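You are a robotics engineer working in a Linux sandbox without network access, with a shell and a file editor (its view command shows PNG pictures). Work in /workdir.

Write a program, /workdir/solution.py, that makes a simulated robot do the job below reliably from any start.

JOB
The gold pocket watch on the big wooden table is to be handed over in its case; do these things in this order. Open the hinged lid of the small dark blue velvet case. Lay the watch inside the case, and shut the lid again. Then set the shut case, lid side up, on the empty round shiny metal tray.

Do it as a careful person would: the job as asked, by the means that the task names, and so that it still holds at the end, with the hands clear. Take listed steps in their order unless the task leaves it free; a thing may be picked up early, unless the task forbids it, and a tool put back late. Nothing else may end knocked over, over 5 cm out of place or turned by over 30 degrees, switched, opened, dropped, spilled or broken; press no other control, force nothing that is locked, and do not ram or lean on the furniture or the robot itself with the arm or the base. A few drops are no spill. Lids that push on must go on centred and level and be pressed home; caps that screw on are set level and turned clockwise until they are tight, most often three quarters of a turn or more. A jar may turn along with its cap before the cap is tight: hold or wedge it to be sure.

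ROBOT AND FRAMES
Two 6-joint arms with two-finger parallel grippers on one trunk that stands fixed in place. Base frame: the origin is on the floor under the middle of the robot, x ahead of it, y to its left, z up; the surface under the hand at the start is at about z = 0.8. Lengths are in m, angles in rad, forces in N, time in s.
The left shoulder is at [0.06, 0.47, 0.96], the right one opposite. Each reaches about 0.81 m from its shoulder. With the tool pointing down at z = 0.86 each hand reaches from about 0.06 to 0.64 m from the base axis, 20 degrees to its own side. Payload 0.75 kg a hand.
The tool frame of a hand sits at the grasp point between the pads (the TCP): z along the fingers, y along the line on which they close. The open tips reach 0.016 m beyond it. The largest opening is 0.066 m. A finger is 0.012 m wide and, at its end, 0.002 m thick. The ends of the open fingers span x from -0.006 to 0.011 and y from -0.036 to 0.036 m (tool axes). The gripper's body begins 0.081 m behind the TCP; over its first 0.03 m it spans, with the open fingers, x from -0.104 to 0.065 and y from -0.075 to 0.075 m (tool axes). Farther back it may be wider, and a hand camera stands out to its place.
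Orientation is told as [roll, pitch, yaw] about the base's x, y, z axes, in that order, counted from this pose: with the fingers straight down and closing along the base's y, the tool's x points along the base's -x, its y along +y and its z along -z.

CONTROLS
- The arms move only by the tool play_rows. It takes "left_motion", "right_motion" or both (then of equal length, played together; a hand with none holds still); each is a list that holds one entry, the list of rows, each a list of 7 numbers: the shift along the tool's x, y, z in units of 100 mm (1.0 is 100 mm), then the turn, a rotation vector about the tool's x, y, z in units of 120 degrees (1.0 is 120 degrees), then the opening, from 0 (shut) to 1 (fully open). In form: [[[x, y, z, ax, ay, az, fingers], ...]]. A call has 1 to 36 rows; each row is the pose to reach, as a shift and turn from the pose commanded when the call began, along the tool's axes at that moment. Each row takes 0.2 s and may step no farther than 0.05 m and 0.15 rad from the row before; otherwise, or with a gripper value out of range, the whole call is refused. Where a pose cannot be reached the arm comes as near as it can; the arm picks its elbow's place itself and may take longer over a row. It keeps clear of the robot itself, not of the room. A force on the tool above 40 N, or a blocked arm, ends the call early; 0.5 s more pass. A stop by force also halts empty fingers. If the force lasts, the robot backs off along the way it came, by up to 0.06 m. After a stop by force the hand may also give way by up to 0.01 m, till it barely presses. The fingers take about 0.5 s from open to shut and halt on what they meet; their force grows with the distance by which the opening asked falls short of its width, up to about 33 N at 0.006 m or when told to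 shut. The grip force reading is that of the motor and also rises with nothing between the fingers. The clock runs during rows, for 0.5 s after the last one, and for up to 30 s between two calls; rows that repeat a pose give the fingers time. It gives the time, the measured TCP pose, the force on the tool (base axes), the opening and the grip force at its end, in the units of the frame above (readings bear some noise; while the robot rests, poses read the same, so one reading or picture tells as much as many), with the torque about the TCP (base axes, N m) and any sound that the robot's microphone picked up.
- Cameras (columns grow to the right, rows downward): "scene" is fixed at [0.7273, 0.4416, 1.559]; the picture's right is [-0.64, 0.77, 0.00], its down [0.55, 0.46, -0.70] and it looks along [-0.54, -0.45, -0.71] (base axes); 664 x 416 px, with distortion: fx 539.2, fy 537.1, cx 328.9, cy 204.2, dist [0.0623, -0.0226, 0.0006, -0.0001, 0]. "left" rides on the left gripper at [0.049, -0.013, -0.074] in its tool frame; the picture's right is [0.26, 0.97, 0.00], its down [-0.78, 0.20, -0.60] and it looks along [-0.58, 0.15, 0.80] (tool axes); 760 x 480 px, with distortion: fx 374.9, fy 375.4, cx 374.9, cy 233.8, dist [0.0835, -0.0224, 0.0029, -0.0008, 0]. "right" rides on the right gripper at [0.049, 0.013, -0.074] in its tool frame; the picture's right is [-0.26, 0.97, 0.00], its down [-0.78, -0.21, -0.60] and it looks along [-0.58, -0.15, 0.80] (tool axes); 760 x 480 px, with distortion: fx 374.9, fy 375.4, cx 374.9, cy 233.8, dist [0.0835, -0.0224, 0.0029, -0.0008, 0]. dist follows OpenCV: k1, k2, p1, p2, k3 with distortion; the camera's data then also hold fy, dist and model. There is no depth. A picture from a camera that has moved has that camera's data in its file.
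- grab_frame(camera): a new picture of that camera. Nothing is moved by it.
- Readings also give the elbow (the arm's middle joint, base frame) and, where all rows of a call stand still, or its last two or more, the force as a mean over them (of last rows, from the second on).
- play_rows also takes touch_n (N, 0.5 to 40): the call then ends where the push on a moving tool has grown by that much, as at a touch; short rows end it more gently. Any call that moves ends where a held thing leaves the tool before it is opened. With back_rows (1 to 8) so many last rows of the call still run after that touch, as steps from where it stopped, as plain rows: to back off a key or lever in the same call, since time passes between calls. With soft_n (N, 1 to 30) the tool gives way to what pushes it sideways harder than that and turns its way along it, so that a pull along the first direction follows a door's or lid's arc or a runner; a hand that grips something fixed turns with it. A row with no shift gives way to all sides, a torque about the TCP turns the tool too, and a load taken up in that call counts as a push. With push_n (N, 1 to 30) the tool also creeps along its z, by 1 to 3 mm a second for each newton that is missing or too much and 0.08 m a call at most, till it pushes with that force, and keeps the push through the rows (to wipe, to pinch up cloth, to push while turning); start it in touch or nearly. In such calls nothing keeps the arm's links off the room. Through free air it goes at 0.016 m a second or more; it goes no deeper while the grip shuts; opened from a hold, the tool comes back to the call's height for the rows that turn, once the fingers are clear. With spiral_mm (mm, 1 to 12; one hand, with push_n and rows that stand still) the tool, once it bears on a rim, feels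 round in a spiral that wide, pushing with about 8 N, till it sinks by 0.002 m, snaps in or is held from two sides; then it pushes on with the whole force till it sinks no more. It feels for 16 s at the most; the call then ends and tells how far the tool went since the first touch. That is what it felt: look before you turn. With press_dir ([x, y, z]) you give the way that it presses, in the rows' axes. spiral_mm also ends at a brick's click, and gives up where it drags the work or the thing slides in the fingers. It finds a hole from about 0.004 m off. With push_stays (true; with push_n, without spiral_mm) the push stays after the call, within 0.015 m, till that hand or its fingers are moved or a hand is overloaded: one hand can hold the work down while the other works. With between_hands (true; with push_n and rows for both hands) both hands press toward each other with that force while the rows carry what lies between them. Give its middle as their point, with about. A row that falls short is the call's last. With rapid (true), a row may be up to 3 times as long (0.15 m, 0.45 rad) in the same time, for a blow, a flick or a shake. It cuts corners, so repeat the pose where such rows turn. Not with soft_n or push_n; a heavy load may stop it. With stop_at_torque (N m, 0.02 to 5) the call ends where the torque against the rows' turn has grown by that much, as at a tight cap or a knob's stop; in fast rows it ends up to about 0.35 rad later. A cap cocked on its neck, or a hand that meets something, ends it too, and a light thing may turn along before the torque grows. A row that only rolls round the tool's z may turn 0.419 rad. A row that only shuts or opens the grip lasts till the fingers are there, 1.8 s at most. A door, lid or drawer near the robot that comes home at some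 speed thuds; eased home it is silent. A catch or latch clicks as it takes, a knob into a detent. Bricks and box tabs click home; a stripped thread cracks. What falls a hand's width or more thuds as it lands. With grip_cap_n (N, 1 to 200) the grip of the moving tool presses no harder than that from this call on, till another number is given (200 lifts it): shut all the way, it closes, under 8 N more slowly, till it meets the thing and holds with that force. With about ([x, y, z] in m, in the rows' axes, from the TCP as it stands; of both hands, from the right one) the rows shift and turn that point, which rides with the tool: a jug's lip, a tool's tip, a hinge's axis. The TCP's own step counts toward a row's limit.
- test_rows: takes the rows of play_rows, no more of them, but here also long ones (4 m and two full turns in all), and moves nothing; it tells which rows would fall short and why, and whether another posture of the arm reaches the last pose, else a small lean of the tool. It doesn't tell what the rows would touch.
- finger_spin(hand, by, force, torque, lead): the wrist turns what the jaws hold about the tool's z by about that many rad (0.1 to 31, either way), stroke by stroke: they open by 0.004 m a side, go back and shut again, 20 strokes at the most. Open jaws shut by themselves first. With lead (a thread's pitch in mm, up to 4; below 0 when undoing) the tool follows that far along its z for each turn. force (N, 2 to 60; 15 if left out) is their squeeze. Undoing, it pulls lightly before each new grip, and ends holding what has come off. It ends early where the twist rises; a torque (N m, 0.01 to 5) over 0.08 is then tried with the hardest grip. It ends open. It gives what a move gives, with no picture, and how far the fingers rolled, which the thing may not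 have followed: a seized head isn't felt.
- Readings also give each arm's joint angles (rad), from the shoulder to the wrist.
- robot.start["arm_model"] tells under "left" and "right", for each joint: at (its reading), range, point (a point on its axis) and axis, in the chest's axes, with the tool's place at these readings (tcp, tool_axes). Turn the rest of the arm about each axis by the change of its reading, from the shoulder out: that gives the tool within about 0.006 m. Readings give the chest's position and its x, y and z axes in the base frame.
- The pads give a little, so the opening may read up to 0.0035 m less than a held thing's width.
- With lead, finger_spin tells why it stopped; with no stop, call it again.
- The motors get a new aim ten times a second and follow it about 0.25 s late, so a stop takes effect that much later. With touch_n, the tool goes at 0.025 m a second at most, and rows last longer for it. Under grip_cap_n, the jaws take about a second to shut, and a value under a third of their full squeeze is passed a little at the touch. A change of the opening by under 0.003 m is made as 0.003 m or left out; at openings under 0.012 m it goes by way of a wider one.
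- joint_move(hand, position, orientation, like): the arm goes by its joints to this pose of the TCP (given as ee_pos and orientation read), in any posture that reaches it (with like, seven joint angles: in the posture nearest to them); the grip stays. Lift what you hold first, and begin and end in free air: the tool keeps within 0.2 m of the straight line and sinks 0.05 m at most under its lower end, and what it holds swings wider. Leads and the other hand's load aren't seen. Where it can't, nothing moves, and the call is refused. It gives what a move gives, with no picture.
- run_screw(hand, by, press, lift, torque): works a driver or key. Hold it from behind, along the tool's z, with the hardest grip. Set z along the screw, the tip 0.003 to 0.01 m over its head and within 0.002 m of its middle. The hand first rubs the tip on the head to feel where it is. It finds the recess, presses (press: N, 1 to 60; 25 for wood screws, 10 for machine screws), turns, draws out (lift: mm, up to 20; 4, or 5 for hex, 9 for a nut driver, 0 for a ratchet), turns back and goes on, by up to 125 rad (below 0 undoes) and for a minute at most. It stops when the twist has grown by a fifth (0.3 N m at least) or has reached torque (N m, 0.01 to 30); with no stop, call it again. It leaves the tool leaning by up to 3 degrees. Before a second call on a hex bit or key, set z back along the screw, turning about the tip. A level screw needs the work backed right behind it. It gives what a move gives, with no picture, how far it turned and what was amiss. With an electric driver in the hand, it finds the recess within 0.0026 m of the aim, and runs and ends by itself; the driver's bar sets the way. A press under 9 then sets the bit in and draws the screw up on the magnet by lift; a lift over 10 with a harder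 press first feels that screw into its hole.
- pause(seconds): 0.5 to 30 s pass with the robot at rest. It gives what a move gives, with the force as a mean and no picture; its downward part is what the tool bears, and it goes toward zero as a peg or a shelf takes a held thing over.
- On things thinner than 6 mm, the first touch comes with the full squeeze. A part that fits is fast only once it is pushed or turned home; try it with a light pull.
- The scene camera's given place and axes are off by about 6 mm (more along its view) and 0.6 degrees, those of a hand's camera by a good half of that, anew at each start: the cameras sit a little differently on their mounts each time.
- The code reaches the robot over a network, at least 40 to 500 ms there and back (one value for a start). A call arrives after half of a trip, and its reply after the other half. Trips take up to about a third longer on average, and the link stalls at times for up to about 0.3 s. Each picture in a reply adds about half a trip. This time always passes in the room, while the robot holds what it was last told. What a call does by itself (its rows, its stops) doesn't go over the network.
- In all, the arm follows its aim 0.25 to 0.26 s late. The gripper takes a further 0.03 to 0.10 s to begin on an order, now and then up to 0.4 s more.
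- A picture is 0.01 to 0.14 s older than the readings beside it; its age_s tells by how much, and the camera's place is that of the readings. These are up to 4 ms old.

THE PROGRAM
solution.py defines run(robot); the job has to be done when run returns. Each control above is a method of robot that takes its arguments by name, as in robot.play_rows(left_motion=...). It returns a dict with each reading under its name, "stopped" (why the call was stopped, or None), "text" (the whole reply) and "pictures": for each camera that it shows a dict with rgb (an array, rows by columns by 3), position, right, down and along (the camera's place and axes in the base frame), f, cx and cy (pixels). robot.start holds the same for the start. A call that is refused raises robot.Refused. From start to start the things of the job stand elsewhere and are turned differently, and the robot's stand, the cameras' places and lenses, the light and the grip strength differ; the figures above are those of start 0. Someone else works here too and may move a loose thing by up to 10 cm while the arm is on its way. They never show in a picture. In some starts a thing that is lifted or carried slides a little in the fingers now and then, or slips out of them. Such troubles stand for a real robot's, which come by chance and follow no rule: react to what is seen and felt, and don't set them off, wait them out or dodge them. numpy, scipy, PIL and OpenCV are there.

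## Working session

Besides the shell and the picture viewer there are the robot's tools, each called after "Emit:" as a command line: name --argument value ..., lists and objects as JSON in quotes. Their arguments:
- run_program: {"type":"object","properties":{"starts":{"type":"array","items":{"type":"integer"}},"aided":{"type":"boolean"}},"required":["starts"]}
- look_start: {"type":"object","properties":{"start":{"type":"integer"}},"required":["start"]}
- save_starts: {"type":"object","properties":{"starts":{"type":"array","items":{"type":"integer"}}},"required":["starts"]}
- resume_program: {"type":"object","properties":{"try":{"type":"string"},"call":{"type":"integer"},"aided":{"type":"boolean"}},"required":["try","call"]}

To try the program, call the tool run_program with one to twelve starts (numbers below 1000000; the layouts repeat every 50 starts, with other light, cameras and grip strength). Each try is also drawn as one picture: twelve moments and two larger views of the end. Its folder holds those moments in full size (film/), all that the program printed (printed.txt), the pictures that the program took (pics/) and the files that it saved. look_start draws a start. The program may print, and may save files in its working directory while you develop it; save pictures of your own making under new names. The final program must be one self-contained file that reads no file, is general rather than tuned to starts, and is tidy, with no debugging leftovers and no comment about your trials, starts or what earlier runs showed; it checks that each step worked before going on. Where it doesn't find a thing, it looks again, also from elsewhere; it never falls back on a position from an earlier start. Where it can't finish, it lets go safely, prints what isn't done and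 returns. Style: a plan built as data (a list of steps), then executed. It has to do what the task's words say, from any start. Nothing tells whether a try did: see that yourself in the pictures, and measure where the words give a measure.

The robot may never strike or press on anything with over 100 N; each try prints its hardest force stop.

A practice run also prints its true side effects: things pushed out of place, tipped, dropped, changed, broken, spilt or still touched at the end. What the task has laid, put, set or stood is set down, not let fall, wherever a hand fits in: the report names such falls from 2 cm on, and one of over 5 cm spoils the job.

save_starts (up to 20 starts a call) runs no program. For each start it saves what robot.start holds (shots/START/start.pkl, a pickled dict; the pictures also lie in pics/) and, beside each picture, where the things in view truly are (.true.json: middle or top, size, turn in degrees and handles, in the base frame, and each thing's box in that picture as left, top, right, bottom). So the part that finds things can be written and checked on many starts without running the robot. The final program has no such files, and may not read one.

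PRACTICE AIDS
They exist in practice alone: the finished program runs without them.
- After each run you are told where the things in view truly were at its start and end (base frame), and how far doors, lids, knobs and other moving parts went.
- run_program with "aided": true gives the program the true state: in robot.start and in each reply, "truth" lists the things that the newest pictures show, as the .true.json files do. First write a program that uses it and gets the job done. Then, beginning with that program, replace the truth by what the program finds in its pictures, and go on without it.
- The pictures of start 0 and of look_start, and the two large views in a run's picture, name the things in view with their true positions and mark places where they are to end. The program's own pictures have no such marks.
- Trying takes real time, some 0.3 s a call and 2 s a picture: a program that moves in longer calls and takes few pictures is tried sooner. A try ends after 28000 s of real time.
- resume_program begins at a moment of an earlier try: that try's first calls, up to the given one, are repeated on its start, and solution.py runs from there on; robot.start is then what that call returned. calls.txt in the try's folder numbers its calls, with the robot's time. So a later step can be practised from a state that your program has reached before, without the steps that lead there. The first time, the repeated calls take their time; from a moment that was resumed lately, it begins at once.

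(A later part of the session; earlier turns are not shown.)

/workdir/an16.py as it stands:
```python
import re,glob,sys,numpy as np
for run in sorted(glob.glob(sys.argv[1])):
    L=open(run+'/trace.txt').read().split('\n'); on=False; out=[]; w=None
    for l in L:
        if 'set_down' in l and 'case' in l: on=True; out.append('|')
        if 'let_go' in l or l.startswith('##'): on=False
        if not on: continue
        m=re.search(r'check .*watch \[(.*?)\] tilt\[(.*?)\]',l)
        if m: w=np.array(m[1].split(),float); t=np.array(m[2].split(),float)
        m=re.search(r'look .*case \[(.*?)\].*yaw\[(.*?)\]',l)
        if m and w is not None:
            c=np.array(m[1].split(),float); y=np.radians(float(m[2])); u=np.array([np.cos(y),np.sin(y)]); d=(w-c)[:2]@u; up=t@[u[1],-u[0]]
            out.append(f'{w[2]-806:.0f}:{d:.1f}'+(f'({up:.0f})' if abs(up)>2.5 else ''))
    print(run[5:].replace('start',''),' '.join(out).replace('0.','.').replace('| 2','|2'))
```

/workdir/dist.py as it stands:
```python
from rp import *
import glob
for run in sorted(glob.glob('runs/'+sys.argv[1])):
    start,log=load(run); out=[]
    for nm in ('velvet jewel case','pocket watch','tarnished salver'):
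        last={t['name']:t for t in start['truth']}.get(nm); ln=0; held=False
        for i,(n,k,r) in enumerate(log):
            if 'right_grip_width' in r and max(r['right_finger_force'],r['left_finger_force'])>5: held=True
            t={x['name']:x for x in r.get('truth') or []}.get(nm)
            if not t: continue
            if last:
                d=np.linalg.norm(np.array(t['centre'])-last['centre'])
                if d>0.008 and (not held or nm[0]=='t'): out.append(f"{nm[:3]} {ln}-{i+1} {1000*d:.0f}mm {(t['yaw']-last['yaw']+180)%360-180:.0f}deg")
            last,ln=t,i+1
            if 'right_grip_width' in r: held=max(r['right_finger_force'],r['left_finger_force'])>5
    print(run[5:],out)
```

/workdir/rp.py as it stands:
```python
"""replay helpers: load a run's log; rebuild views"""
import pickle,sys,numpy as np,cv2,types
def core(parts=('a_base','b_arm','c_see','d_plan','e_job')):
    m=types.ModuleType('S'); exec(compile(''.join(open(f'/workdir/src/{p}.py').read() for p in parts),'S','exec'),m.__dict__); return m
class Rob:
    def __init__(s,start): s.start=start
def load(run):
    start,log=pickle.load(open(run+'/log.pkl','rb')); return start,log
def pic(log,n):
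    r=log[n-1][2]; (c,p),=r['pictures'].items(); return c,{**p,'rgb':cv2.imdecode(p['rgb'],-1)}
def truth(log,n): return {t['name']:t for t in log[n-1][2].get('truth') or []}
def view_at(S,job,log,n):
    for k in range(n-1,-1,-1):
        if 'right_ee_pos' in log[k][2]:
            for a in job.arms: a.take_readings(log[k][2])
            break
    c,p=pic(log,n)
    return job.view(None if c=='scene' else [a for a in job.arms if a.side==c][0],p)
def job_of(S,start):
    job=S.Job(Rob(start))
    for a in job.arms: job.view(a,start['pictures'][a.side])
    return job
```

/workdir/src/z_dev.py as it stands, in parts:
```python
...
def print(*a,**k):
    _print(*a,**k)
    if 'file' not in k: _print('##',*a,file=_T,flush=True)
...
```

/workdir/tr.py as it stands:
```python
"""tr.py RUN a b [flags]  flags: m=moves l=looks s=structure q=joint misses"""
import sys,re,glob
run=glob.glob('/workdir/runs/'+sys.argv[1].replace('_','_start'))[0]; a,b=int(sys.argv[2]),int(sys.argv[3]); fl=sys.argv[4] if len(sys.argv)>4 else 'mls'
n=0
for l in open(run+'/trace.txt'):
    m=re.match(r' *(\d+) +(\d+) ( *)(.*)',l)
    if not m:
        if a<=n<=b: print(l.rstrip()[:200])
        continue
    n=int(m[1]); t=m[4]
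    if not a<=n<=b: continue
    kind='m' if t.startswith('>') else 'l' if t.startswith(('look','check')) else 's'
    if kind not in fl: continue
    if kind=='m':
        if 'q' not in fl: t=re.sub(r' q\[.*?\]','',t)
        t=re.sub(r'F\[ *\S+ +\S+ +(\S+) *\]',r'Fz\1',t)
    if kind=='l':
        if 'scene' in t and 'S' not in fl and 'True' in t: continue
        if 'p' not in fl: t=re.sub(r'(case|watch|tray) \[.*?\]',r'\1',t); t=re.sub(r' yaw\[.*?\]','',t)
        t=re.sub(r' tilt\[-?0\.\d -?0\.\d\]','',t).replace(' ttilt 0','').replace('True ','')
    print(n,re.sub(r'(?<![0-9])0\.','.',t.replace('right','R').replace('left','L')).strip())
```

Emit:
run_program --starts '[50,37,21,153,204,257,311,366,418,472,529,575]' --aided true

```text
start 50: the program ran to its end; ended at 227 s after 171 calls; force stops 0; side effects: none; picture: runs/016_start50/film.png
truly, at the start (base frame, m): jewel case lid middle [0.387, -0.225, 0.829], turned to -0.0 degrees (shut 0.0, open 100.0); pocket watch middle [0.274, 0.072, 0.806], turned -106.0 degrees; jewel case inside top [0.387, -0.225, 0.806], turned 86.0 degrees; velvet jewel case middle [0.387, -0.225, 0.811], turned 86.0 degrees; tarnished salver middle [0.353, 0.26, 0.808], turned -49.0 degrees; napkin ring middle [0.32, -0.35, 0.813], turned 90.0 degrees; leather coaster middle [0.575, -0.26, 0.803], turned 90.0 degrees; leather coaster middle [0.575, -0.16, 0.803], turned 90.0 degrees; leather coaster middle [0.575, -0.36, 0.803], turned 90.0 degrees; walnut middle [0.594, 0.041, 0.82], turned -45.0 degrees; walnut middle [0.594, -0.001, 0.82], turned 50.0 degrees; juice glass middle [0.6, 0.18, 0.843], turned 90.0 degrees; walnut middle [0.63, 0.062, 0.82], turned -78.0 degrees; walnut middle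 [0.63, -0.022, 0.82], turned 102.0 degrees; nut dish middle [0.63, 0.02, 0.81], turned 90.0 degrees; walnut middle [0.666, 0.041, 0.82], turned -130.0 degrees
truly, at the end (base frame, m): jewel case lid middle [0.352, 0.261, 0.833], turned to -0.0 degrees (shut 0.0, open 100.0); jewel case inside top [0.352, 0.261, 0.81], turned 91.0 degrees; velvet jewel case middle [0.352, 0.261, 0.815], turned 91.0 degrees; tarnished salver middle [0.353, 0.26, 0.808], turned -49.0 degrees; napkin ring middle [0.32, -0.35, 0.813], turned 90.0 degrees; lighter trigger middle [0.565, -0.542, 0.823], slid to -0.0 (shut 0.0, open 0.005); candle lighter middle [0.565, -0.57, 0.81], turned -90.0 degrees; leather coaster middle [0.575, -0.36, 0.803], turned 90.0 degrees; leather coaster middle [0.575, -0.26, 0.803], turned 90.0 degrees
truly, parts that move: jewel case lid turns from 0 (shut) to 100 (open) degrees: -0 at the start, -0 to 96.6 on the way, -0 at the end; lighter trigger slides from 0 (shut) to 5 (open) mm: -0 at the start, -0 to -0 on the way, -0 at the end
lay the watch in the case: the right arm was stopped: stopped in row 17 (right hand): the held thing left the tool; the commanded pose is now the measured one
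Done: the watch is in its shut case on the tray.
calls 171 t 226 real 704 near (0.071, 'leather coaster')

start 37: the program ran to its end; ended at 232 s after 156 calls; force stops 0; side effects: none; picture: runs/016_start37/film.png
truly, at the start (base frame, m): jewel case lid middle [0.492, -0.141, 0.829], turned to -0.0 degrees (shut 0.0, open 100.0); pocket watch middle [0.403, -0.13, 0.806], turned -134.0 degrees; jewel case inside top [0.492, -0.141, 0.806], turned -100.0 degrees; velvet jewel case middle [0.492, -0.141, 0.811], turned -100.0 degrees; tarnished salver middle [0.349, 0.076, 0.808], turned -2.0 degrees; juice glass middle [0.6, 0.08, 0.843], turned 90.0 degrees; walnut middle [0.594, -0.059, 0.82], turned -45.0 degrees; walnut middle [0.594, -0.101, 0.82], turned 50.0 degrees; walnut middle [0.63, -0.038, 0.82], turned -78.0 degrees; orange half middle [0.63, 0.22, 0.826], turned 90.0 degrees; orange half middle [0.596, 0.28, 0.826], turned 90.0 degrees; nut dish middle [0.63, -0.08, 0.81], turned 90.0 degrees; napkin ring middle [0.32, -0.45, 0.813], turned 90.0 degrees; side plate middle [0.63, 0.26, 0.81], turned 90.0 degrees; walnut middle [0.63, -0.122, 0.82], turned 102.0 degrees; walnut middle [0.666, -0.059, 0.82], turned -130.0 degrees
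truly, at the end (base frame, m): jewel case lid middle [0.35, 0.077, 0.833], turned to -0.0 degrees (shut 0.0, open 100.0); pocket watch middle [0.352, 0.079, 0.816], turned -165.0 degrees; jewel case inside top [0.35, 0.077, 0.81], turned -105.0 degrees; velvet jewel case middle [0.35, 0.077, 0.815], turned -105.0 degrees; tarnished salver middle [0.349, 0.076, 0.808], turned -2.0 degrees; napkin ring middle [0.32, -0.45, 0.813], turned 90.0 degrees; leather coaster middle [0.575, -0.46, 0.803], turned 90.0 degrees; leather coaster middle [0.575, -0.36, 0.803], turned 90.0 degrees; lighter trigger middle [0.565, -0.642, 0.823], slid to -0.0 (shut 0.0, open 0.005); candle lighter middle [0.565, -0.67, 0.81], turned -90.0 degrees; water jug middle [0.64, 0.62, 0.905], turned -70.0 degrees; orange half middle [0.596, 0.28, 0.826], turned 90.0 degrees; leather coaster middle [0.575, -0.26, 0.803], turned 90.0 degrees
truly, parts that move: jewel case lid turns from 0 (shut) to 100 (open) degrees: -0 at the start, -0 to 97.3 on the way, -0 at the end; lighter trigger slides from 0 (shut) to 5 (open) mm: -0 at the start, -0 to -0 on the way, -0 at the end
Done: the watch is in its shut case on the tray.
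calls 156 t 231 real 759 near (0.048, 'nut dish')

start 21: the program ran to its end; ended at 309 s after 199 calls; force stops 0; side effects: none; picture: runs/016_start21/film.png
truly, at the start (base frame, m): jewel case lid middle [0.466, -0.254, 0.829], turned to -0.0 degrees (shut 0.0, open 100.0); pocket watch middle [0.335, -0.004, 0.806], turned 145.0 degrees; jewel case inside top [0.466, -0.254, 0.806], turned 73.0 degrees; velvet jewel case middle [0.466, -0.254, 0.811], turned 73.0 degrees; tarnished salver middle [0.379, 0.205, 0.808], turned 15.0 degrees; napkin ring middle [0.32, -0.4, 0.813], turned 90.0 degrees; walnut middle [0.594, -0.009, 0.82], turned -45.0 degrees; juice glass middle [0.6, 0.13, 0.843], turned 90.0 degrees; walnut middle [0.594, -0.051, 0.82], turned 50.0 degrees; walnut middle [0.63, 0.012, 0.82], turned -78.0 degrees; nut dish middle [0.63, -0.03, 0.81], turned 90.0 degrees; walnut middle [0.63, -0.072, 0.82], turned 102.0 degrees; leather coaster middle [0.575, -0.41, 0.803], turned 90.0 degrees; leather coaster middle [0.575, -0.31, 0.803], turned 90.0 degrees; walnut middle [0.666, -0.009, 0.82], turned -130.0 degrees; walnut middle [0.666, -0.051, 0.82], turned 135.0 degrees
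truly, at the end (base frame, m): jewel case lid middle [0.389, 0.2, 0.833], turned to -0.0 degrees (shut 0.0, open 100.0); pocket watch middle [0.391, 0.208, 0.816], turned -167.0 degrees; jewel case inside top [0.389, 0.2, 0.81], turned 76.0 degrees; velvet jewel case middle [0.389, 0.2, 0.815], turned 76.0 degrees; tarnished salver middle [0.379, 0.205, 0.808], turned 15.0 degrees; napkin ring middle [0.32, -0.4, 0.813], turned 90.0 degrees; lighter trigger middle [0.565, -0.592, 0.823], slid to -0.0 (shut 0.0, open 0.005); candle lighter middle [0.565, -0.62, 0.81], turned -90.0 degrees; leather coaster middle [0.575, -0.41, 0.803], turned 90.0 degrees; orange half middle [0.596, 0.33, 0.826], turned 90.0 degrees; leather coaster middle [0.575, -0.31, 0.803], turned 90.0 degrees
truly, parts that move: jewel case lid turns from 0 (shut) to 100 (open) degrees: -0 at the start, -0 to 98.3 on the way, -0 at the end; lighter trigger slides from 0 (shut) to 5 (open) mm: -0 at the start, -0 to -0 on the way, -0 at the end
set the case on the tray: the right arm was stopped: stopped in row 8 (right hand): the held thing left the tool; the commanded pose is now the measured one
set the case on the tray: the right arm was stopped: stopped in row 7 (right hand): the held thing left the tool; the commanded pose is now the measured one
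Done: the watch is in its shut case on the tray.
calls 199 t 308 real 993 near (0.035, 'leather coaster')

start 153: the program ran to its end; ended at 281 s after 169 calls; force stops 0; side effects: none; picture: runs/016_start153/film.png
truly, at the start (base frame, m): jewel case lid middle [0.406, -0.234, 0.829], turned to -0.0 degrees (shut 0.0, open 100.0); pocket watch middle [0.25, -0.047, 0.806], turned 9.0 degrees; jewel case inside top [0.406, -0.234, 0.806], turned 7.0 degrees; velvet jewel case middle [0.406, -0.234, 0.811], turned 7.0 degrees; tarnished salver middle [0.429, 0.045, 0.808], turned -97.0 degrees; napkin ring middle [0.32, -0.4, 0.813], turned 90.0 degrees; walnut middle [0.594, -0.009, 0.82], turned -45.0 degrees; walnut middle [0.594, -0.051, 0.82], turned 50.0 degrees; juice glass middle [0.6, 0.13, 0.843], turned 90.0 degrees; leather coaster middle [0.575, -0.31, 0.803], turned 90.0 degrees; walnut middle [0.63, 0.012, 0.82], turned -78.0 degrees; leather coaster middle [0.575, -0.41, 0.803], turned 90.0 degrees; nut dish middle [0.63, -0.03, 0.81], turned 90.0 degrees; walnut middle [0.63, -0.072, 0.82], turned 102.0 degrees; leather coaster middle [0.575, -0.21, 0.803], turned 90.0 degrees; walnut middle [0.666, -0.009, 0.82], turned -130.0 degrees
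truly, at the end (base frame, m): jewel case lid middle [0.421, 0.039, 0.833], turned to -0.0 degrees (shut 0.0, open 100.0); jewel case inside top [0.421, 0.039, 0.81], turned 31.0 degrees; velvet jewel case middle [0.421, 0.039, 0.815], turned 31.0 degrees; tarnished salver middle [0.429, 0.045, 0.808], turned -97.0 degrees; napkin ring middle [0.32, -0.4, 0.813], turned 90.0 degrees; lighter trigger middle [0.565, -0.592, 0.823], slid to -0.0 (shut 0.0, open 0.005); candle lighter middle [0.565, -0.62, 0.81], turned -90.0 degrees; leather coaster middle [0.575, -0.41, 0.803], turned 90.0 degrees; orange half middle [0.596, 0.33, 0.826], turned 90.0 degrees; leather coaster middle [0.575, -0.31, 0.803], turned 90.0 degrees; water jug middle [0.64, 0.67, 0.905], turned -70.0 degrees
truly, parts that move: jewel case lid turns from 0 (shut) to 100 (open) degrees: -0 at the start, -0 to 99.6 on the way, -0 at the end; lighter trigger slides from 0 (shut) to 5 (open) mm: -0 at the start, -0 to -0 on the way, -0 at the end
open the lid: the case is not as it was
Done: the watch is in its shut case on the tray.
calls 169 t 280 real 909 near (0.04, 'leather coaster')

start 204: the program ran to its end; ended at 233 s after 173 calls; force stops 0; side effects: none; picture: runs/016_start204/film.png
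truly, at the start (base frame, m): jewel case lid middle [0.431, -0.229, 0.829], turned to -0.0 degrees (shut 0.0, open 100.0); pocket watch middle [0.31, -0.044, 0.806], turned -58.0 degrees; jewel case inside top [0.431, -0.229, 0.806], turned 114.0 degrees; velvet jewel case middle [0.431, -0.229, 0.811], turned 114.0 degrees; tarnished salver middle [0.37, 0.25, 0.808], turned 39.0 degrees; napkin ring middle [0.37, -0.4, 0.813], turned 90.0 degrees; walnut middle [0.644, -0.009, 0.82], turned -45.0 degrees; leather coaster middle [0.625, -0.31, 0.803], turned 90.0 degrees; walnut middle [0.644, -0.051, 0.82], turned 50.0 degrees; leather coaster middle [0.625, -0.21, 0.803], turned 90.0 degrees; juice glass middle [0.65, 0.13, 0.843], turned 90.0 degrees; leather coaster middle [0.625, -0.41, 0.803], turned 90.0 degrees
truly, at the end (base frame, m): jewel case lid middle [0.372, 0.25, 0.833], turned to -0.0 degrees (shut 0.0, open 100.0); pocket watch middle [0.372, 0.253, 0.816], turned -28.0 degrees; jewel case inside top [0.371, 0.25, 0.81], turned 91.0 degrees; velvet jewel case middle [0.371, 0.25, 0.815], turned 91.0 degrees; tarnished salver middle [0.37, 0.25, 0.808], turned 39.0 degrees; napkin ring middle [0.37, -0.4, 0.813], turned 90.0 degrees; lighter trigger middle [0.615, -0.592, 0.823], slid to -0.0 (shut 0.0, open 0.005); candle lighter middle [0.615, -0.62, 0.81], turned -90.0 degrees; leather coaster middle [0.625, -0.41, 0.803], turned 90.0 degrees
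truly, parts that move: jewel case lid turns from 0 (shut) to 100 (open) degrees: -0 at the start, -0 to 96.5 on the way, -0 at the end; lighter trigger slides from 0 (shut) to 5 (open) mm: -0 at the start, -0 to -0 on the way, -0 at the end
set the case on the tray: the right arm was stopped: stopped in row 12 (right hand): the held thing left the tool; the commanded pose is now the measured one
Done: the watch is in its shut case on the tray.
calls 173 t 233 real 725 near (0.071, 'leather coaster')

start 257: the program ran to its end; ended at 321 s after 198 calls; force stops 0; side effects: none; picture: runs/016_start257/film.png
truly, at the start (base frame, m): jewel case lid middle [0.313, -0.156, 0.829], turned to -0.0 degrees (shut 0.0, open 100.0); pocket watch middle [0.277, -0.036, 0.806], turned -115.0 degrees; jewel case inside top [0.313, -0.156, 0.806], turned -120.0 degrees; velvet jewel case middle [0.313, -0.156, 0.811], turned -120.0 degrees; tarnished salver middle [0.364, 0.151, 0.808], turned -36.0 degrees; napkin ring middle [0.32, -0.35, 0.813], turned 90.0 degrees; walnut middle [0.594, 0.041, 0.82], turned -45.0 degrees; walnut middle [0.594, 0.0, 0.82], turned 50.0 degrees; leather coaster middle [0.575, -0.26, 0.803], turned 90.0 degrees; leather coaster middle [0.575, -0.16, 0.803], turned 90.0 degrees; juice glass middle [0.6, 0.18, 0.843], turned 90.0 degrees; leather coaster middle [0.575, -0.36, 0.803], turned 90.0 degrees; walnut middle [0.63, 0.062, 0.82], turned -78.0 degrees; walnut middle [0.63, -0.021, 0.82], turned 102.0 degrees; nut dish middle [0.63, 0.02, 0.81], turned 90.0 degrees; walnut middle [0.666, 0.041, 0.82], turned -130.0 degrees
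truly, at the end (base frame, m): jewel case lid middle [0.367, 0.151, 0.833], turned to -0.0 degrees (shut 0.0, open 100.0); jewel case inside top [0.367, 0.151, 0.81], turned 0.0 degrees; velvet jewel case middle [0.367, 0.151, 0.815], turned 0.0 degrees; tarnished salver middle [0.364, 0.151, 0.808], turned -36.0 degrees; napkin ring middle [0.32, -0.35, 0.813], turned 90.0 degrees; lighter trigger middle [0.565, -0.542, 0.823], slid to -0.0 (shut 0.0, open 0.005); candle lighter middle [0.565, -0.57, 0.81], turned -90.0 degrees; leather coaster middle [0.575, -0.36, 0.803], turned 90.0 degrees; leather coaster middle [0.575, -0.26, 0.803], turned 90.0 degrees
truly, parts that move: jewel case lid turns from 0 (shut) to 100 (open) degrees: -0 at the start, -0 to 96.9 on the way, -0 at the end; lighter trigger slides from 0 (shut) to 5 (open) mm: -0 at the start, -0 to -0 on the way, -0 at the end
set the case on the tray: the right arm was stopped: stopped in row 8 (right hand): the held thing left the tool; the commanded pose is now the measured one
set the case on the tray: the left arm was stopped: stopped in row 8 (left hand): the held thing left the tool; the commanded pose is now the measured one
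Done: the watch is in its shut case on the tray.
calls 198 t 320 real 1042 near (0.097, 'napkin ring')

start 311: the program ran to its end; ended at 312 s after 197 calls; force stops 0; side effects: none; picture: runs/016_start311/film.png
truly, at the start (base frame, m): jewel case lid middle [0.316, -0.131, 0.829], turned to -0.0 degrees (shut 0.0, open 100.0); pocket watch middle [0.286, -0.014, 0.806], turned -149.0 degrees; jewel case inside top [0.316, -0.131, 0.806], turned 135.0 degrees; velvet jewel case middle [0.316, -0.131, 0.811], turned 135.0 degrees; tarnished salver middle [0.355, 0.252, 0.808], turned 109.0 degrees; napkin ring middle [0.32, -0.4, 0.813], turned 90.0 degrees; juice glass middle [0.6, 0.13, 0.843], turned 90.0 degrees; leather coaster middle [0.575, -0.21, 0.803], turned 90.0 degrees; walnut middle [0.594, -0.009, 0.82], turned -45.0 degrees; leather coaster middle [0.575, -0.31, 0.803], turned 90.0 degrees; walnut middle [0.594, -0.051, 0.82], turned 50.0 degrees; walnut middle [0.63, 0.012, 0.82], turned -78.0 degrees; walnut middle [0.63, -0.072, 0.82], turned 102.0 degrees; nut dish middle [0.63, -0.03, 0.81], turned 90.0 degrees; leather coaster middle [0.575, -0.41, 0.803], turned 90.0 degrees; orange half middle [0.63, 0.27, 0.826], turned 90.0 degrees
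truly, at the end (base frame, m): jewel case lid middle [0.356, 0.249, 0.833], turned to -0.0 degrees (shut 0.0, open 100.0); jewel case inside top [0.356, 0.249, 0.81], turned 75.0 degrees; velvet jewel case middle [0.356, 0.249, 0.815], turned 75.0 degrees; tarnished salver middle [0.355, 0.252, 0.808], turned 109.0 degrees; napkin ring middle [0.32, -0.4, 0.813], turned 90.0 degrees; lighter trigger middle [0.565, -0.592, 0.823], slid to -0.0 (shut 0.0, open 0.005); leather coaster middle [0.575, -0.41, 0.803], turned 90.0 degrees; candle lighter middle [0.565, -0.62, 0.81], turned -90.0 degrees; orange half middle [0.596, 0.33, 0.826], turned 90.0 degrees; leather coaster middle [0.575, -0.31, 0.803], turned 90.0 degrees; water jug middle [0.64, 0.67, 0.905], turned -70.0 degrees
truly, parts that move: jewel case lid turns from 0 (shut) to 100 (open) degrees: -0 at the start, -0 to 96.4 on the way, -0 at the end; lighter trigger slides from 0 (shut) to 5 (open) mm: -0 at the start, -0 to -0 on the way, -0 at the end
lay the watch in the case: the watch does not show where it was
Done: the watch is in its shut case on the tray.
calls 197 t 312 real 981 near (0.084, 'leather coaster')

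start 366: the program ran to its end; ended at 320 s after 216 calls; force stops 0; side effects: none; picture: runs/016_start366/film.png
truly, at the start (base frame, m): jewel case lid middle [0.477, -0.102, 0.829], turned to -0.0 degrees (shut 0.0, open 100.0); pocket watch middle [0.391, -0.158, 0.806], turned -93.0 degrees; jewel case inside top [0.477, -0.102, 0.806], turned 76.0 degrees; velvet jewel case middle [0.477, -0.102, 0.811], turned 76.0 degrees; tarnished salver middle [0.315, 0.161, 0.808], turned 93.0 degrees; juice glass middle [0.6, 0.08, 0.843], turned 90.0 degrees; walnut middle [0.594, -0.059, 0.82], turned -45.0 degrees; orange half middle [0.595, 0.28, 0.826], turned 90.0 degrees; orange half middle [0.63, 0.22, 0.826], turned 90.0 degrees; walnut middle [0.63, -0.038, 0.82], turned -78.0 degrees; walnut middle [0.594, -0.1, 0.82], turned 50.0 degrees; side plate middle [0.63, 0.26, 0.81], turned 90.0 degrees; nut dish middle [0.63, -0.08, 0.81], turned 90.0 degrees; orange half middle [0.664, 0.28, 0.826], turned 90.0 degrees; walnut middle [0.666, -0.059, 0.82], turned -130.0 degrees; walnut middle [0.63, -0.121, 0.82], turned 102.0 degrees
truly, at the end (base frame, m): jewel case lid middle [0.319, 0.158, 0.833], turned to -0.0 degrees (shut 0.0, open 100.0); jewel case inside top [0.319, 0.158, 0.81], turned -180.0 degrees; velvet jewel case middle [0.319, 0.158, 0.815], turned -180.0 degrees; tarnished salver middle [0.315, 0.161, 0.808], turned 93.0 degrees; napkin ring middle [0.32, -0.45, 0.813], turned 90.0 degrees; leather coaster middle [0.575, -0.46, 0.803], turned 90.0 degrees; leather coaster middle [0.575, -0.36, 0.803], turned 90.0 degrees; lighter trigger middle [0.565, -0.642, 0.823], slid to -0.0 (shut 0.0, open 0.005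); candle lighter middle [0.565, -0.67, 0.81], turned -90.0 degrees; leather coaster middle [0.575, -0.26, 0.803], turned 90.0 degrees
truly, parts that move: jewel case lid turns from 0 (shut) to 100 (open) degrees: -0 at the start, -0 to 95.4 on the way, -0 at the end; lighter trigger slides from 0 (shut) to 5 (open) mm: -0 at the start, -0 to -0 on the way, -0 at the end
open the lid: the right arm was stopped: stopped in row 12 (right hand): the held thing left the tool; the commanded pose is now the measured one
open the lid: the case has slid down in the fingers
Done: the watch is in its shut case on the tray.
calls 216 t 320 real 1059 near (0.044, 'nut dish')

start 418: the program ran to its end; ended at 227 s after 164 calls; force stops 0; side effects: none; picture: runs/016_start418/film.png
truly, at the start (base frame, m): jewel case lid middle [0.458, -0.177, 0.829], turned to -0.0 degrees (shut 0.0, open 100.0); pocket watch middle [0.315, -0.16, 0.806], turned 75.0 degrees; jewel case inside top [0.458, -0.177, 0.806], turned 48.0 degrees; velvet jewel case middle [0.458, -0.177, 0.811], turned 48.0 degrees; tarnished salver middle [0.349, 0.209, 0.808], turned 154.0 degrees; juice glass middle [0.6, 0.08, 0.843], turned 90.0 degrees; walnut middle [0.594, -0.059, 0.82], turned -45.0 degrees; walnut middle [0.594, -0.101, 0.82], turned 50.0 degrees; walnut middle [0.63, -0.038, 0.82], turned -78.0 degrees; napkin ring middle [0.32, -0.45, 0.813], turned 90.0 degrees; leather coaster middle [0.575, -0.26, 0.803], turned 90.0 degrees; nut dish middle [0.63, -0.08, 0.81], turned 90.0 degrees; orange half middle [0.63, 0.22, 0.826], turned 90.0 degrees; walnut middle [0.63, -0.122, 0.82], turned 102.0 degrees; orange half middle [0.596, 0.28, 0.826], turned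 90.0 degrees; walnut middle [0.666, -0.059, 0.82], turned -130.0 degrees
truly, at the end (base frame, m): jewel case lid middle [0.348, 0.207, 0.833], turned to -0.0 degrees (shut 0.0, open 100.0); jewel case inside top [0.348, 0.207, 0.81], turned 75.0 degrees; velvet jewel case middle [0.348, 0.207, 0.815], turned 75.0 degrees; tarnished salver middle [0.349, 0.209, 0.808], turned 154.0 degrees; napkin ring middle [0.32, -0.45, 0.813], turned 90.0 degrees; leather coaster middle [0.575, -0.46, 0.803], turned 90.0 degrees; leather coaster middle [0.575, -0.36, 0.803], turned 90.0 degrees; lighter trigger middle [0.565, -0.642, 0.823], slid to -0.0 (shut 0.0, open 0.005); candle lighter middle [0.565, -0.67, 0.81], turned -90.0 degrees; water jug middle [0.64, 0.62, 0.905], turned -70.0 degrees; orange half middle [0.596, 0.28, 0.826], turned 90.0 degrees; leather coaster middle [0.575, -0.26, 0.803], turned 90.0 degrees
truly, parts that move: jewel case lid turns from 0 (shut) to 100 (open) degrees: -0 at the start, -0 to 97.4 on the way, -0 at the end; lighter trigger slides from 0 (shut) to 5 (open) mm: -0 at the start, -0 to -0 on the way, -0 at the end
lay the watch in the case: the watch is not as it was
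lay the watch in the case: the watch is not as it was
Done: the watch is in its shut case on the tray.
calls 164 t 227 real 710 near (0.052, 'leather coaster')

start 472: the program ran to its end; ended at 214 s after 159 calls; force stops 0; side effects: none; picture: runs/016_start472/film.png
truly, at the start (base frame, m): jewel case lid middle [0.29, -0.117, 0.829], turned to -0.0 degrees (shut 0.0, open 100.0); pocket watch middle [0.313, -0.028, 0.806], turned 173.0 degrees; jewel case inside top [0.29, -0.117, 0.806], turned -173.0 degrees; velvet jewel case middle [0.29, -0.117, 0.811], turned -173.0 degrees; tarnished salver middle [0.343, 0.185, 0.808], turned -159.0 degrees; napkin ring middle [0.32, -0.4, 0.813], turned 90.0 degrees; walnut middle [0.594, -0.009, 0.82], turned -45.0 degrees; juice glass middle [0.6, 0.13, 0.843], turned 90.0 degrees; leather coaster middle [0.575, -0.21, 0.803], turned 90.0 degrees; walnut middle [0.594, -0.051, 0.82], turned 50.0 degrees; walnut middle [0.63, 0.012, 0.82], turned -78.0 degrees; leather coaster middle [0.575, -0.31, 0.803], turned 90.0 degrees; nut dish middle [0.63, -0.03, 0.81], turned 90.0 degrees; walnut middle [0.63, -0.072, 0.82], turned 102.0 degrees
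truly, at the end (base frame, m): jewel case lid middle [0.343, 0.184, 0.833], turned to -0.0 degrees (shut 0.0, open 100.0); jewel case inside top [0.343, 0.183, 0.81], turned -165.0 degrees; velvet jewel case middle [0.343, 0.183, 0.815], turned -165.0 degrees; tarnished salver middle [0.343, 0.185, 0.808], turned -159.0 degrees; napkin ring middle [0.32, -0.4, 0.813], turned 90.0 degrees; lighter trigger middle [0.565, -0.592, 0.823], slid to -0.0 (shut 0.0, open 0.005); candle lighter middle [0.565, -0.62, 0.81], turned -90.0 degrees; leather coaster middle [0.575, -0.41, 0.803], turned 90.0 degrees; orange half middle [0.596, 0.33, 0.826], turned 90.0 degrees; leather coaster middle [0.575, -0.31, 0.803], turned 90.0 degrees; water jug middle [0.64, 0.67, 0.905], turned -70.0 degrees
truly, parts that move: jewel case lid turns from 0 (shut) to 100 (open) degrees: -0 at the start, -0 to 96.1 on the way, -0 at the end; lighter trigger slides from 0 (shut) to 5 (open) mm: -0 at the start, -0 to -0 on the way, -0 at the end
open the lid: the case is not as it was
Done: the watch is in its shut case on the tray.
calls 159 t 214 real 749 near (0.101, 'napkin ring')

start 529: the program ran to its end; ended at 273 s after 165 calls; force stops 0; side effects: none; picture: runs/016_start529/film.png
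truly, at the start (base frame, m): jewel case lid middle [0.53, -0.128, 0.829], turned to -0.0 degrees (shut 0.0, open 100.0); pocket watch middle [0.362, -0.128, 0.806], turned -80.0 degrees; jewel case inside top [0.53, -0.128, 0.806], turned -56.0 degrees; velvet jewel case middle [0.53, -0.128, 0.811], turned -56.0 degrees; tarnished salver middle [0.397, 0.243, 0.808], turned 35.0 degrees; napkin ring middle [0.37, -0.4, 0.813], turned 90.0 degrees; walnut middle [0.644, -0.009, 0.82], turned -45.0 degrees; juice glass middle [0.65, 0.13, 0.843], turned 90.0 degrees; walnut middle [0.644, -0.051, 0.82], turned 50.0 degrees; walnut middle [0.68, 0.012, 0.82], turned -78.0 degrees; nut dish middle [0.68, -0.03, 0.81], turned 90.0 degrees; leather coaster middle [0.625, -0.21, 0.803], turned 90.0 degrees; walnut middle [0.68, -0.072, 0.82], turned 102.0 degrees; leather coaster middle [0.625, -0.31, 0.803], turned 90.0 degrees; walnut middle [0.716, -0.009, 0.82], turned -130.0 degrees; walnut middle [0.716, -0.051, 0.82], turned 135.0 degrees
truly, at the end (base frame, m): jewel case lid middle [0.401, 0.24, 0.833], turned to -0.0 degrees (shut 0.0, open 100.0); jewel case inside top [0.401, 0.24, 0.81], turned -90.0 degrees; velvet jewel case middle [0.401, 0.24, 0.815], turned -90.0 degrees; tarnished salver middle [0.397, 0.243, 0.808], turned 35.0 degrees; napkin ring middle [0.37, -0.4, 0.813], turned 90.0 degrees; lighter trigger middle [0.615, -0.592, 0.823], slid to -0.0 (shut 0.0, open 0.005); candle lighter middle [0.615, -0.62, 0.81], turned -90.0 degrees; leather coaster middle [0.625, -0.41, 0.803], turned 90.0 degrees
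truly, parts that move: jewel case lid turns from 0 (shut) to 100 (open) degrees: -0 at the start, -0 to 96.9 on the way, -0 at the end; lighter trigger slides from 0 (shut) to 5 (open) mm: -0 at the start, -0 to -0 on the way, -0 at the end
Done: the watch is in its shut case on the tray.
calls 165 t 272 real 873 near (0.038, 'leather coaster')

start 575: the program ran to its end; ended at 227 s after 154 calls; force stops 0; side effects: none; picture: runs/016_start575/film.png
truly, at the start (base frame, m): jewel case lid middle [0.411, -0.302, 0.829], turned to -0.0 degrees (shut 0.0, open 100.0); pocket watch middle [0.419, -0.028, 0.806], turned -84.0 degrees; jewel case inside top [0.411, -0.302, 0.806], turned 74.0 degrees; velvet jewel case middle [0.411, -0.302, 0.811], turned 74.0 degrees; tarnished salver middle [0.381, 0.236, 0.808], turned 61.0 degrees; juice glass middle [0.6, 0.08, 0.843], turned 90.0 degrees; napkin ring middle [0.32, -0.45, 0.813], turned 90.0 degrees; walnut middle [0.594, -0.059, 0.82], turned -45.0 degrees; walnut middle [0.594, -0.101, 0.82], turned 50.0 degrees; walnut middle [0.63, -0.038, 0.82], turned -78.0 degrees; nut dish middle [0.63, -0.08, 0.81], turned 90.0 degrees; leather coaster middle [0.575, -0.36, 0.803], turned 90.0 degrees; walnut middle [0.63, -0.122, 0.82], turned 102.0 degrees; leather coaster middle [0.575, -0.26, 0.803], turned 90.0 degrees; orange half middle [0.63, 0.22, 0.826], turned 90.0 degrees; walnut middle [0.666, -0.059, 0.82], turned -130.0 degrees
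truly, at the end (base frame, m): jewel case lid middle [0.382, 0.236, 0.833], turned to -0.0 degrees (shut 0.0, open 100.0); jewel case inside top [0.382, 0.236, 0.81], turned -166.0 degrees; velvet jewel case middle [0.382, 0.236, 0.815], turned -166.0 degrees; tarnished salver middle [0.381, 0.236, 0.808], turned 62.0 degrees; napkin ring middle [0.32, -0.45, 0.813], turned 90.0 degrees; leather coaster middle [0.575, -0.46, 0.803], turned 90.0 degrees; leather coaster middle [0.575, -0.36, 0.803], turned 90.0 degrees; lighter trigger middle [0.565, -0.642, 0.823], slid to -0.0 (shut 0.0, open 0.005); candle lighter middle [0.565, -0.67, 0.81], turned -90.0 degrees; leather coaster middle [0.575, -0.26, 0.803], turned 90.0 degrees
truly, parts that move: jewel case lid turns from 0 (shut) to 100 (open) degrees: -0 at the start, -0 to 96.4 on the way, -0 at the end; lighter trigger slides from 0 (shut) to 5 (open) mm: -0 at the start, -0 to -0 on the way, -0 at the end
Done: the watch is in its shut case on the tray.
calls 154 t 227 real 698 near (0.065, 'leather coaster')
```

```bash
cd /workdir; cp -r src old/src_016; python3 audit.py 016 | cut -c1-420; python3 dist.py '016_*' | grep -v '\[\]'; python3 an16.py 'runs/016_start*'; for s in 50 21 204 257 366; do echo == $s; grep -n "!! .*held thing" -B4 -A1 runs/016_start$s/trace.txt | grep -v "look \|move \|--" | sed -E 's/ +/ /g; s/ q\[[^]]*\]//; s/; the commanded.*//' | cut -c1-190; done
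```

```text
016_21 cR wR cR cR cL  F23 | 144:stopped in row 8 (right hand):; 146:the right arm was stopped: stopped in row 8 (; 162:stopped in row 7 (right hand):; 164:the right arm was stopped: stopped in row 7 ( | low 192lc.54 196lc.72 199sc.58 | tilt 92w5 94w6 186c4
016_37 cR wR cR  F25 |  | low 140rc.72 143rc.66 146rc.65 149rc.66 156sc.66 | tilt 84w12 86w12 88w12
016_50 wR wR cR cL  F32 | 50:stopped in row 17 (right hand); 52:the right arm was stopped: stopped in row 17  | low 161lc.72 164lc.64 168lc.73 | tilt 
016_153 cR cR wR cR  F25 | 37:the case is not as it was; 161:case ERR10.2 -9.7 -0.9 -1.2 | low  | tilt 
016_204 cR wR cR cL  F27 | 137:stopped in row 12 (right hand); 139:the right arm was stopped: stopped in row 12  | low 76rw.65 166lc.50 170lc.54 | tilt 161c4
016_257 wR cR cR cL cL  F23 | 113:stopped in row 8 (right hand):; 115:the right arm was stopped: stopped in row 8 (; 158:stopped in row 8 (left hand): ; 160:the left arm was stopped: stopped in row 8 (l | low 198sc.67 | tilt 64w12 66w12 68w12
016_311 cR wR wL wR cR cL  F26 | 58:the watch does not show where it was | low 58rwF.00 | tilt 
016_366 cR cR cR wR cR cL  F27 | 19:stopped in row 12 (right hand); 21:the right arm was stopped: stopped in row 12 ; 39:None ['heard: thud']; 42:the case has slid down in the fingers | low 106rc.70 | tilt 
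016_418 wR wR wR cR cL  F27 | 35:the watch is not as it was; 43:the watch is not as it was | low 32sw.58 34rwF.07 164sc.74 | tilt 
016_472 wR cR cL  F25 | 16:the case is not as it was | low  | tilt 
016_529 cR wR cR cL  F34 |  | low 165sc.65 | tilt 25c4
016_575 wR cR cL  F23 |  | low  | tilt 
016_start153 ['vel 35-36 59mm -1deg']
016_start311 ['poc 56-57 64mm 0deg', 'poc 57-58 21mm 0deg']
016_start418 ['poc 41-42 88mm 2deg']
016_start472 ['vel 14-15 68mm -5deg']
016_153 | 30:.5 21:-.4 11:-.5 1:-.1
016_204 |29:.1 19:-.9 19:-1.2 22:.7 21:-.0 11:.5 0:.8
016_21 | 30:2.5 21:-.0 21:.6 20:.6 21:.4 22:-.6 22:-.6 14:1.6(6) 10:-.6(7) 1:.7(3) 0:.9
016_257 | 30:.5 20:-1.6 22:1.6 20:.9 23:-.6 20:.1 12:-1.1(-11) 10:-.1(-11) 8:-.3(-11) 1:-.8 2:-.4 2:-.2 2:-.2
016_311 | 31:-.4 21:.1 9:-.7 0:-.1
016_366 | 30:.6 20:-.5 11:-1.0 0:-.2
016_37 |29:-.5 19:2.2 20:-1.1 22:.2 12:1.6(11) 10:.1(12) 8:-.0(12) 0:-.0
016_418 |29:-.6 19:-.0 22:-1.7 17:-.2 21:-1.0 21:.6 9:-1.0 -0:-.7
016_472 |28:1.7 19:1.0 20:-.5 10:.6 0:.1
016_50 |29:.1 19:.4 8:.2 -0:-.0
016_529 | 30:-.1 20:.1 10:.7 -0:.4
016_575 |28:.2 22:1.8 21:1.6 21:-1.3 20:.0 11:-.3 2:.7 -0:1.1
== 50
64- 49 69 check right 1.00/0.90/0.1 watch [272.9 71.4 835.1] tilt[0.0 0.0] yaw[-16.7] ERR[-1.1 -0.6 -0.9] [-0.7] ttilt 0 grip[0.6 1.1 3.2][-126.6 18.0] w46.9
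67- 50 69 carry case
68: !! 51 stopped in row 17 (right hand): the held thing left the tool
69- 52 75 > right [365.0 -97.6 869.6][-69.2 17.9] miss[-19.0 34.0 0.4] F[-4.4 -5. -4.3]
== 21
197-143 221 check right 1.00/0.84/0.3 case [400.6 -213.9 833.3] tilt[-0.2 0.3] yaw[-20.3] lid[0.0] ERR[3.7 -6.9 -0.7] [-0.3] ttilt 0 tlid -0.0 grip[-0.2 -23.4 3.8][-89.1 -0.0] w59.6
200-144 221 carry 
201: !! 145 stopped in row 8 (right hand): the held thing left the tool
202-146 226 > right [359.9 -142.7 837.2][-109.0 0.1] miss[27.8 -80.7 -2.6] F[ 3.5 3.9 -0.4]
226-161 247 check right 0.98/0.28/0.1 case [341.5 -156.3 833.4] tilt[-0.2 0.3] yaw[-13.8] lid[-0.0] ERR[4.6 -5.3 0.4] [-0.8] ttilt 0 tlid -0.0 grip[-0.2 20.3 5.7][-90.2 0.0] w59.6
229-162 247 carry 
230: !! 163 stopped in row 7 (right hand): the held thing left the tool
231-164 252 > right [339.8 -81.6 842.1][-90.0 -0.3] miss[-0.1 -1.8 0.5] F[-7.6 -8.7 -3.1]
== 204
185-136 180 check right 1.00/0.82/0.3 case [409.3 -240.1 832.2] tilt[-0.4 0.7] yaw[-19.6] lid[-0.1] ERR[9.5 -5.0 -0.8] [-0.6] ttilt 1 tlid -0.0 grip[-0.2 -23.6 4.0][-89.7 -0.0] w59.7
188-137 180 carry 
189: !! 138 stopped in row 12 (right hand): the held thing left the tool
190-139 185 > right [398.0 -91.2 840.0][-90.1 -0.3] miss[-1.2 -7.9 -0.3] F[3.9 5.1 0.1]
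== 257
156-112 178 grip (0.0, 28) -> 59.6 f 25.9
157-113 178 check right 0.98/0.25/0.2 case [315.2 -161.3 800.9] tilt[-0.0 -0.3] yaw[152.9] lid[-0.2] ERR[4.2 0.7 0.9] [-0.1] ttilt 0 tlid -0.0 grip[-0.1 -21.5 4.2][89.8 -0.1] w59.6
158-113 178 lift 
159: !! 114 stopped in row 8 (right hand): the held thing left the tool
160-115 182 > right [325.5 -141.3 842.6][-117.3 0.1] miss[0.5 0.8 2.2] F[ 2. 1.3 -1.3]
219-157 248 grip (0.0, 28) -> 59.6 f 25.9
220-158 248 check left 0.98/0.32/0.1 case [341.5 -36.5 799.9] tilt[-0.0 0.2] yaw[160.6] lid[-0.2] ERR[5.6 5.5 -0.1] [-0.4] ttilt 0 tlid -0.0 grip[-0.2 -17.2 5.4][89.3 -11.5] w59.6
221-158 248 lift 
222: !! 159 stopped in row 8 (left hand): the held thing left the tool
223-160 252 > left [347.5 -22.0 840.0][-109.7 -11.8] miss[-0.1 -1.6 -1.6] F[ 12.8 -16.2 -0.4]
== 366
29- 18 29 > right [472.9 -117.7 839.8][76.2 -11.6] miss[-0.0 -0.6 -2.1] F[-1.7 -1.9 -9.7]
30- 19 29 check right 1.00/0.27/0.1 case [477.1 -101.1 834.1] tilt[-0.7 -0.2] yaw[-13.8] lid[0.0] ERR[0.0 1.1 0.1] [0.2] ttilt 1 tlid -0.0 grip[-0.0 -17.2 5.6][90.0 -12.2] w59.5
32- 19 29 carry 
33: !! 20 stopped in row 12 (right hand): the held thing left the tool
34- 21 34 > right [460.1 -157.5 839.2][144.2 -11.8] miss[47.5 115.1 -2.5] F[ 5.3 2.4 -0.4]
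```

```bash
cd /workdir; python3 tr.py 016_418 26 45 lsSp | cut -c1-210; echo; python3 tr.py 016_366 21 46 lsmSp | cut -c1-200; python3 -c "
import cv2,numpy as np,glob
F=sorted(glob.glob('runs/016_start418/d03[2-5]_*watch.jpg'))[:3]+sorted(glob.glob('runs/016_start366/d0[34][0-9]_right_case.jpg'))[-6:-3]; print(F)
I=[cv2.resize(cv2.imread(f),(560,352)) for f in F]; I+=[I[0]*0]*(6-len(I))
cv2.imwrite('v/b.png',np.vstack([np.hstack(I[:3]),np.hstack(I[3:])]))"
```

```text
26 grip (.0, 10) -> 15.7 f 9.3
27 look R .91/.38/1.9 case [455.0 -174.3 800.0] yaw[-41.6] lid[45.3] ERR[-.0 -1.3 -1.0] [.4] ttilt 1 tlid 44.5
29 grip (.034,) -> 33.7 f .1
31 look R .95/.54/.7 case [453.1 -173.7 800.0] yaw[-40.8] lid[95.6] ERR[.1 -.7 -.0] [.2] tlid 96.7
32 look scene .98/1.00/.6 case [452.7 -174.5 800.0] yaw[-40.7] lid[95.6] ERR[-.3 -1.5 -.0] [.3] tlid 96.7
32 look scene .00/.00/.0 .00/.00/.0 .00/.00/.0 .21/1.00/.1 .58/1.00/.2 watch [224.2 -55.9 800.0] yaw[162.7] ERR[-90.8 104.1 .0] [-2.3]
32 look scene .95/1.00/.0 tray [344.2 205.7 800.0] yaw[-1.5] ERR[-4.8 -3.3 .0]
32 move watch cost 1.0 R grip[.4 -.5 1.7][127.0 8.0] to[454.1 -173.0 806.0][-160.7] final True (.0s)
32 pick watch R
32 close_in R watch
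32 hover R
34 look R False .00/1.00/.0 .06/1.00/1.3 .07/1.00/.9 watch [224.2 -55.9 800.0] yaw[162.7] ERR[-90.8 104.1 .0] [-2.3]
35 look scene .42/1.00/.3 .42/1.00/.2 .50/1.00/.4 .83/1.00/.1 watch [314.3 -163.7 800.0] yaw[164.1] ERR[-.7 -3.7 .0] [-.9]
## lay the watch in the case: the watch is not as it was
35 recover
36 look scene .98/1.00/.2 case [452.6 -174.7 800.0] yaw[-40.7] lid[95.6] ERR[-.4 -1.7 -.0] [.3] tlid 96.7
36 look scene .79/1.00/.0 .79/1.00/.0 .79/1.00/.0 watch [314.1 -163.8 800.0] yaw[164.2] ERR[-.9 -3.8 .0] [-.8]
36 look scene .95/1.00/.0 tray [344.6 205.7 800.0] yaw[-1.8] ERR[-4.4 -3.3 .0]
36 move watch cost .9 R grip[-.4 .5 1.7][-53.0 8.0] to[451.4 -176.2 806.0][19.3] final True (.0s)
36 pick watch R
36 close_in R watch
36 hover R
39 look R 1.00/1.00/1.1 watch [314.7 -163.0 800.1] yaw[164.6] ERR[-.3 -3.0 .1] [-.4]
41 look R 1.00/1.00/.5 watch [314.9 -163.2 800.1] yaw[165.0] ERR[-.1 -3.2 .1] [.0]
43 look R .00/1.00/.0 .00/1.00/.0 .00/1.00/.0 .04/.82/.4 1.00/1.00/.6 watch [314.0 -250.6 800.1] yaw[166.8] ERR[-.0 -2.6 .1] [-.2]
## lay the watch in the case: the watch is not as it was
43 recover
45 look scene 1.00/1.00/.2 case [453.0 -174.5 799.9] yaw[-40.7] lid[95.7] ERR[.0 -1.5 -.1] [.3] tlid 96.7
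45 look scene .71/1.00/.5 .71/1.00/.5 .75/1.00/.3 .75/1.00/.1 1.00/1.00/.9 watch [316.6 -250.8 801.1] tilt[3.8 9.3] yaw[166.6] ERR[3.5 -3.2 1.0] [-.4]
45 look scene .97/1.00/.0 tray [345.6 205.9 800.0] yaw[-1.9] ERR[-3.4 -3.1 .0]
45 move watch cost 1.0 R grip[-.4 .5 1.7][-53.0 8.0] to[451.8 -176.1 805.9][19.3] final True (.0s)
45 pick watch R
45 close_in R watch
45 hover R

21 > R [460.1 -157.5 839.2][144.2 -11.8] miss[47.5 115.1 -2.5] Fz-.4
## open the lid: the right arm was stopped: stopped in row 12 (right hand): the held thing left the tool; the commanded pose is now the measured one
21 recover
22 grip (.012,) -> 12.0 f .2
23 > R [462.5 -158.0 921.4][144.0 -5.7] miss[.2 .4 1.4] Fz-9.4
24 look scene .98/1.00/.3 .98/1.00/.3 .50/1.00/1.0 .89/1.00/2.3 .82/1.00/1.0 case [454.2 -132.7 800.0] yaw[33.7] lid[.0] ERR[-.8 1.3 -.0] [-.3] tlid -.0
24 look scene .62/1.00/.4 .62/1.00/.4 .71/1.00/.3 .71/1.00/.1 .88/1.00/.6 watch [389.5 -158.2 800.0] yaw[2.2] ERR[-1.5 -.2 .0] [5.2]
24 look scene .77/1.00/.0 .77/1.00/.0 .77/1.00/.0 .78/1.00/.2 .78/1.00/.2 tray [313.5 162.2 800.0] yaw[1.2] ERR[-1.5 1.2 .0]
24 find_tab
24 move case cost 1.0 R grip[.0 -23.9 5.0][-90.0 .0] to[420.0 -280.0 800.0][80.0] final True (.4s)
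24 move case cost .9 R grip[.0 -21.1 5.0][90.0 -.0] to[420.0 -280.0 800.0][80.0] final True (.4s)
24 pick case R
24 close_in R case
24 hover R
25 > R [466.7 -149.6 919.6][123.9 .2] miss[.8 .4 -.4] Fz-1.2
26 look R .95/.52/.8 case [454.6 -132.9 800.0] yaw[33.5] lid[.0] ERR[-.4 1.1 .0] [-.5] tlid -.0
27 > R [465.3 -149.9 875.0][123.4 .1] miss[-1.0 .5 -.0] Fz7.3
28 look R .95/.52/.2 case [454.6 -132.8 800.0] yaw[33.6] lid[.0] ERR[-.4 1.2 .0] [-.4] tlid -.0
29 > R [466.2 -151.7 845.1][123.3 -.2] miss[.1 -1.3 .1] Fz6.
30 look R .93/.51/.2 case [454.7 -132.8 800.0] yaw[33.5] lid[.0] ERR[-.3 1.2 .0] [-.5] tlid -.0
31 > R [466.5 -150.3 804.7][123.5 -.1] miss[.2 -.0 -.4] Fz5.4
32 look R .93/.31/.7 case [454.8 -132.6 800.0] yaw[33.7] lid[.0] ERR[-.2 1.3 .0] [-.3] tlid -.0
33 grip (.0, 28) -> 59.5 f 25.9
34 check R  .91/.25/.1 case [454.5 -132.7 800.1] yaw[33.7] lid[.0] ERR[.5 2.4 .1] [-.3] tlid -.0 grip[.1 -21.4 4.3][89.9 -.1] w59.5
34 lift
35 > R [464.2 -151.5 837.5][123.7 .1] miss[-2.3 -.9 -2.9] Fz-10.3
36 check R  1.00/.24/.2 case [452.2 -133.7 833.2] yaw[33.7] lid[.0] ERR[.3 1.4 .2] [-.3] ttilt 1 tlid -.0 grip[.1 -21.5 4.3][90.0 .1] w59.5
36 move case cost .6 R grip[.1 -21.5 4.3][90.0 .1] to[420.0 -280.0 800.0][80.0] final True (.1s)
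36 carry
37 > R [442.5 -283.9 839.8][169.7 .3] miss[1.1 -.3 -.7] Fz-4.
37 set_down
38 put_down
39 > R [442.7 -283.9 835.9][169.7 .3] miss[.2 .1 .0] Fz7.2
39 let_go
  !! 40 None ['heard: thud']
40 grip (.066,) -> 66.0 f .0
41 > R [441.6 -284.9 880.4][169.7 -.1] miss[-.8 -.9 -.5] Fz-10.2
42 look R .95/.50/.7 case [417.5 -277.7 800.0] yaw[79.3] lid[-.0] ERR[1.5 3.3 -.0] [.3] tlid -.0
42 check R  .95/.50/.7 case [417.5 -277.7 800.0] yaw[79.3] lid[-.0] ERR[1.5 3.3 -.0] [.3] tlid -.0
## open the lid: the case has slid down in the fingers
42 recover
43 > R [440.1 -284.8 919.5][169.8 -.1] miss[-1.7 -1.0 -.5] Fz-9.3
44 look scene 1.00/1.00/.7 case [417.1 -278.1 800.0] yaw[79.4] lid[-.0] ERR[1.1 2.9 -.0] [.4] tlid -.0
44 look scene .92/1.00/.2 watch [390.9 -156.5 800.0] yaw[-5.7] ERR[-.1 1.5 .0] [-1.7]
44 look scene .77/1.00/.0 .77/1.00/.0 .77/1.00/.0 .75/1.00/.2 .78/1.00/.2 tray [313.9 163.4 800.0] yaw[1.6] ERR[-1.1 2.4 .0]
44 find_tab
44 move case cost .5 R grip[.0 -21.1 5.0][90.0 -.0] to[440.0 -320.0 800.0][80.0] final True (.4s)
44 move case cost .4 R grip[.0 -21.1 5.0][90.0 -.0] to[440.0 -320.0 800.0][80.0] final True (.3s)
44 pick case R
44 close_in R case
44 hover R
45 > R [437.2 -280.4 921.9][169.5 .1] miss[.1 .9 1.2] Fz1.4
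46 look R .99/.52/.5 case [417.2 -278.1 800.0] yaw[79.4] lid[-.0] ERR[1.2 2.9 -.0] [.4] tlid -.0
['runs/016_start418/d032_scene_watch.jpg', 'runs/016_start418/d034_right_watch.jpg', 'runs/016_start418/d035_scene_watch.jpg', 'runs/016_start366/d032_right_case.jpg', 'runs/016_start366/d034_right_case.jpg', 'runs/016_start366/d036_right_case.jpg']
```

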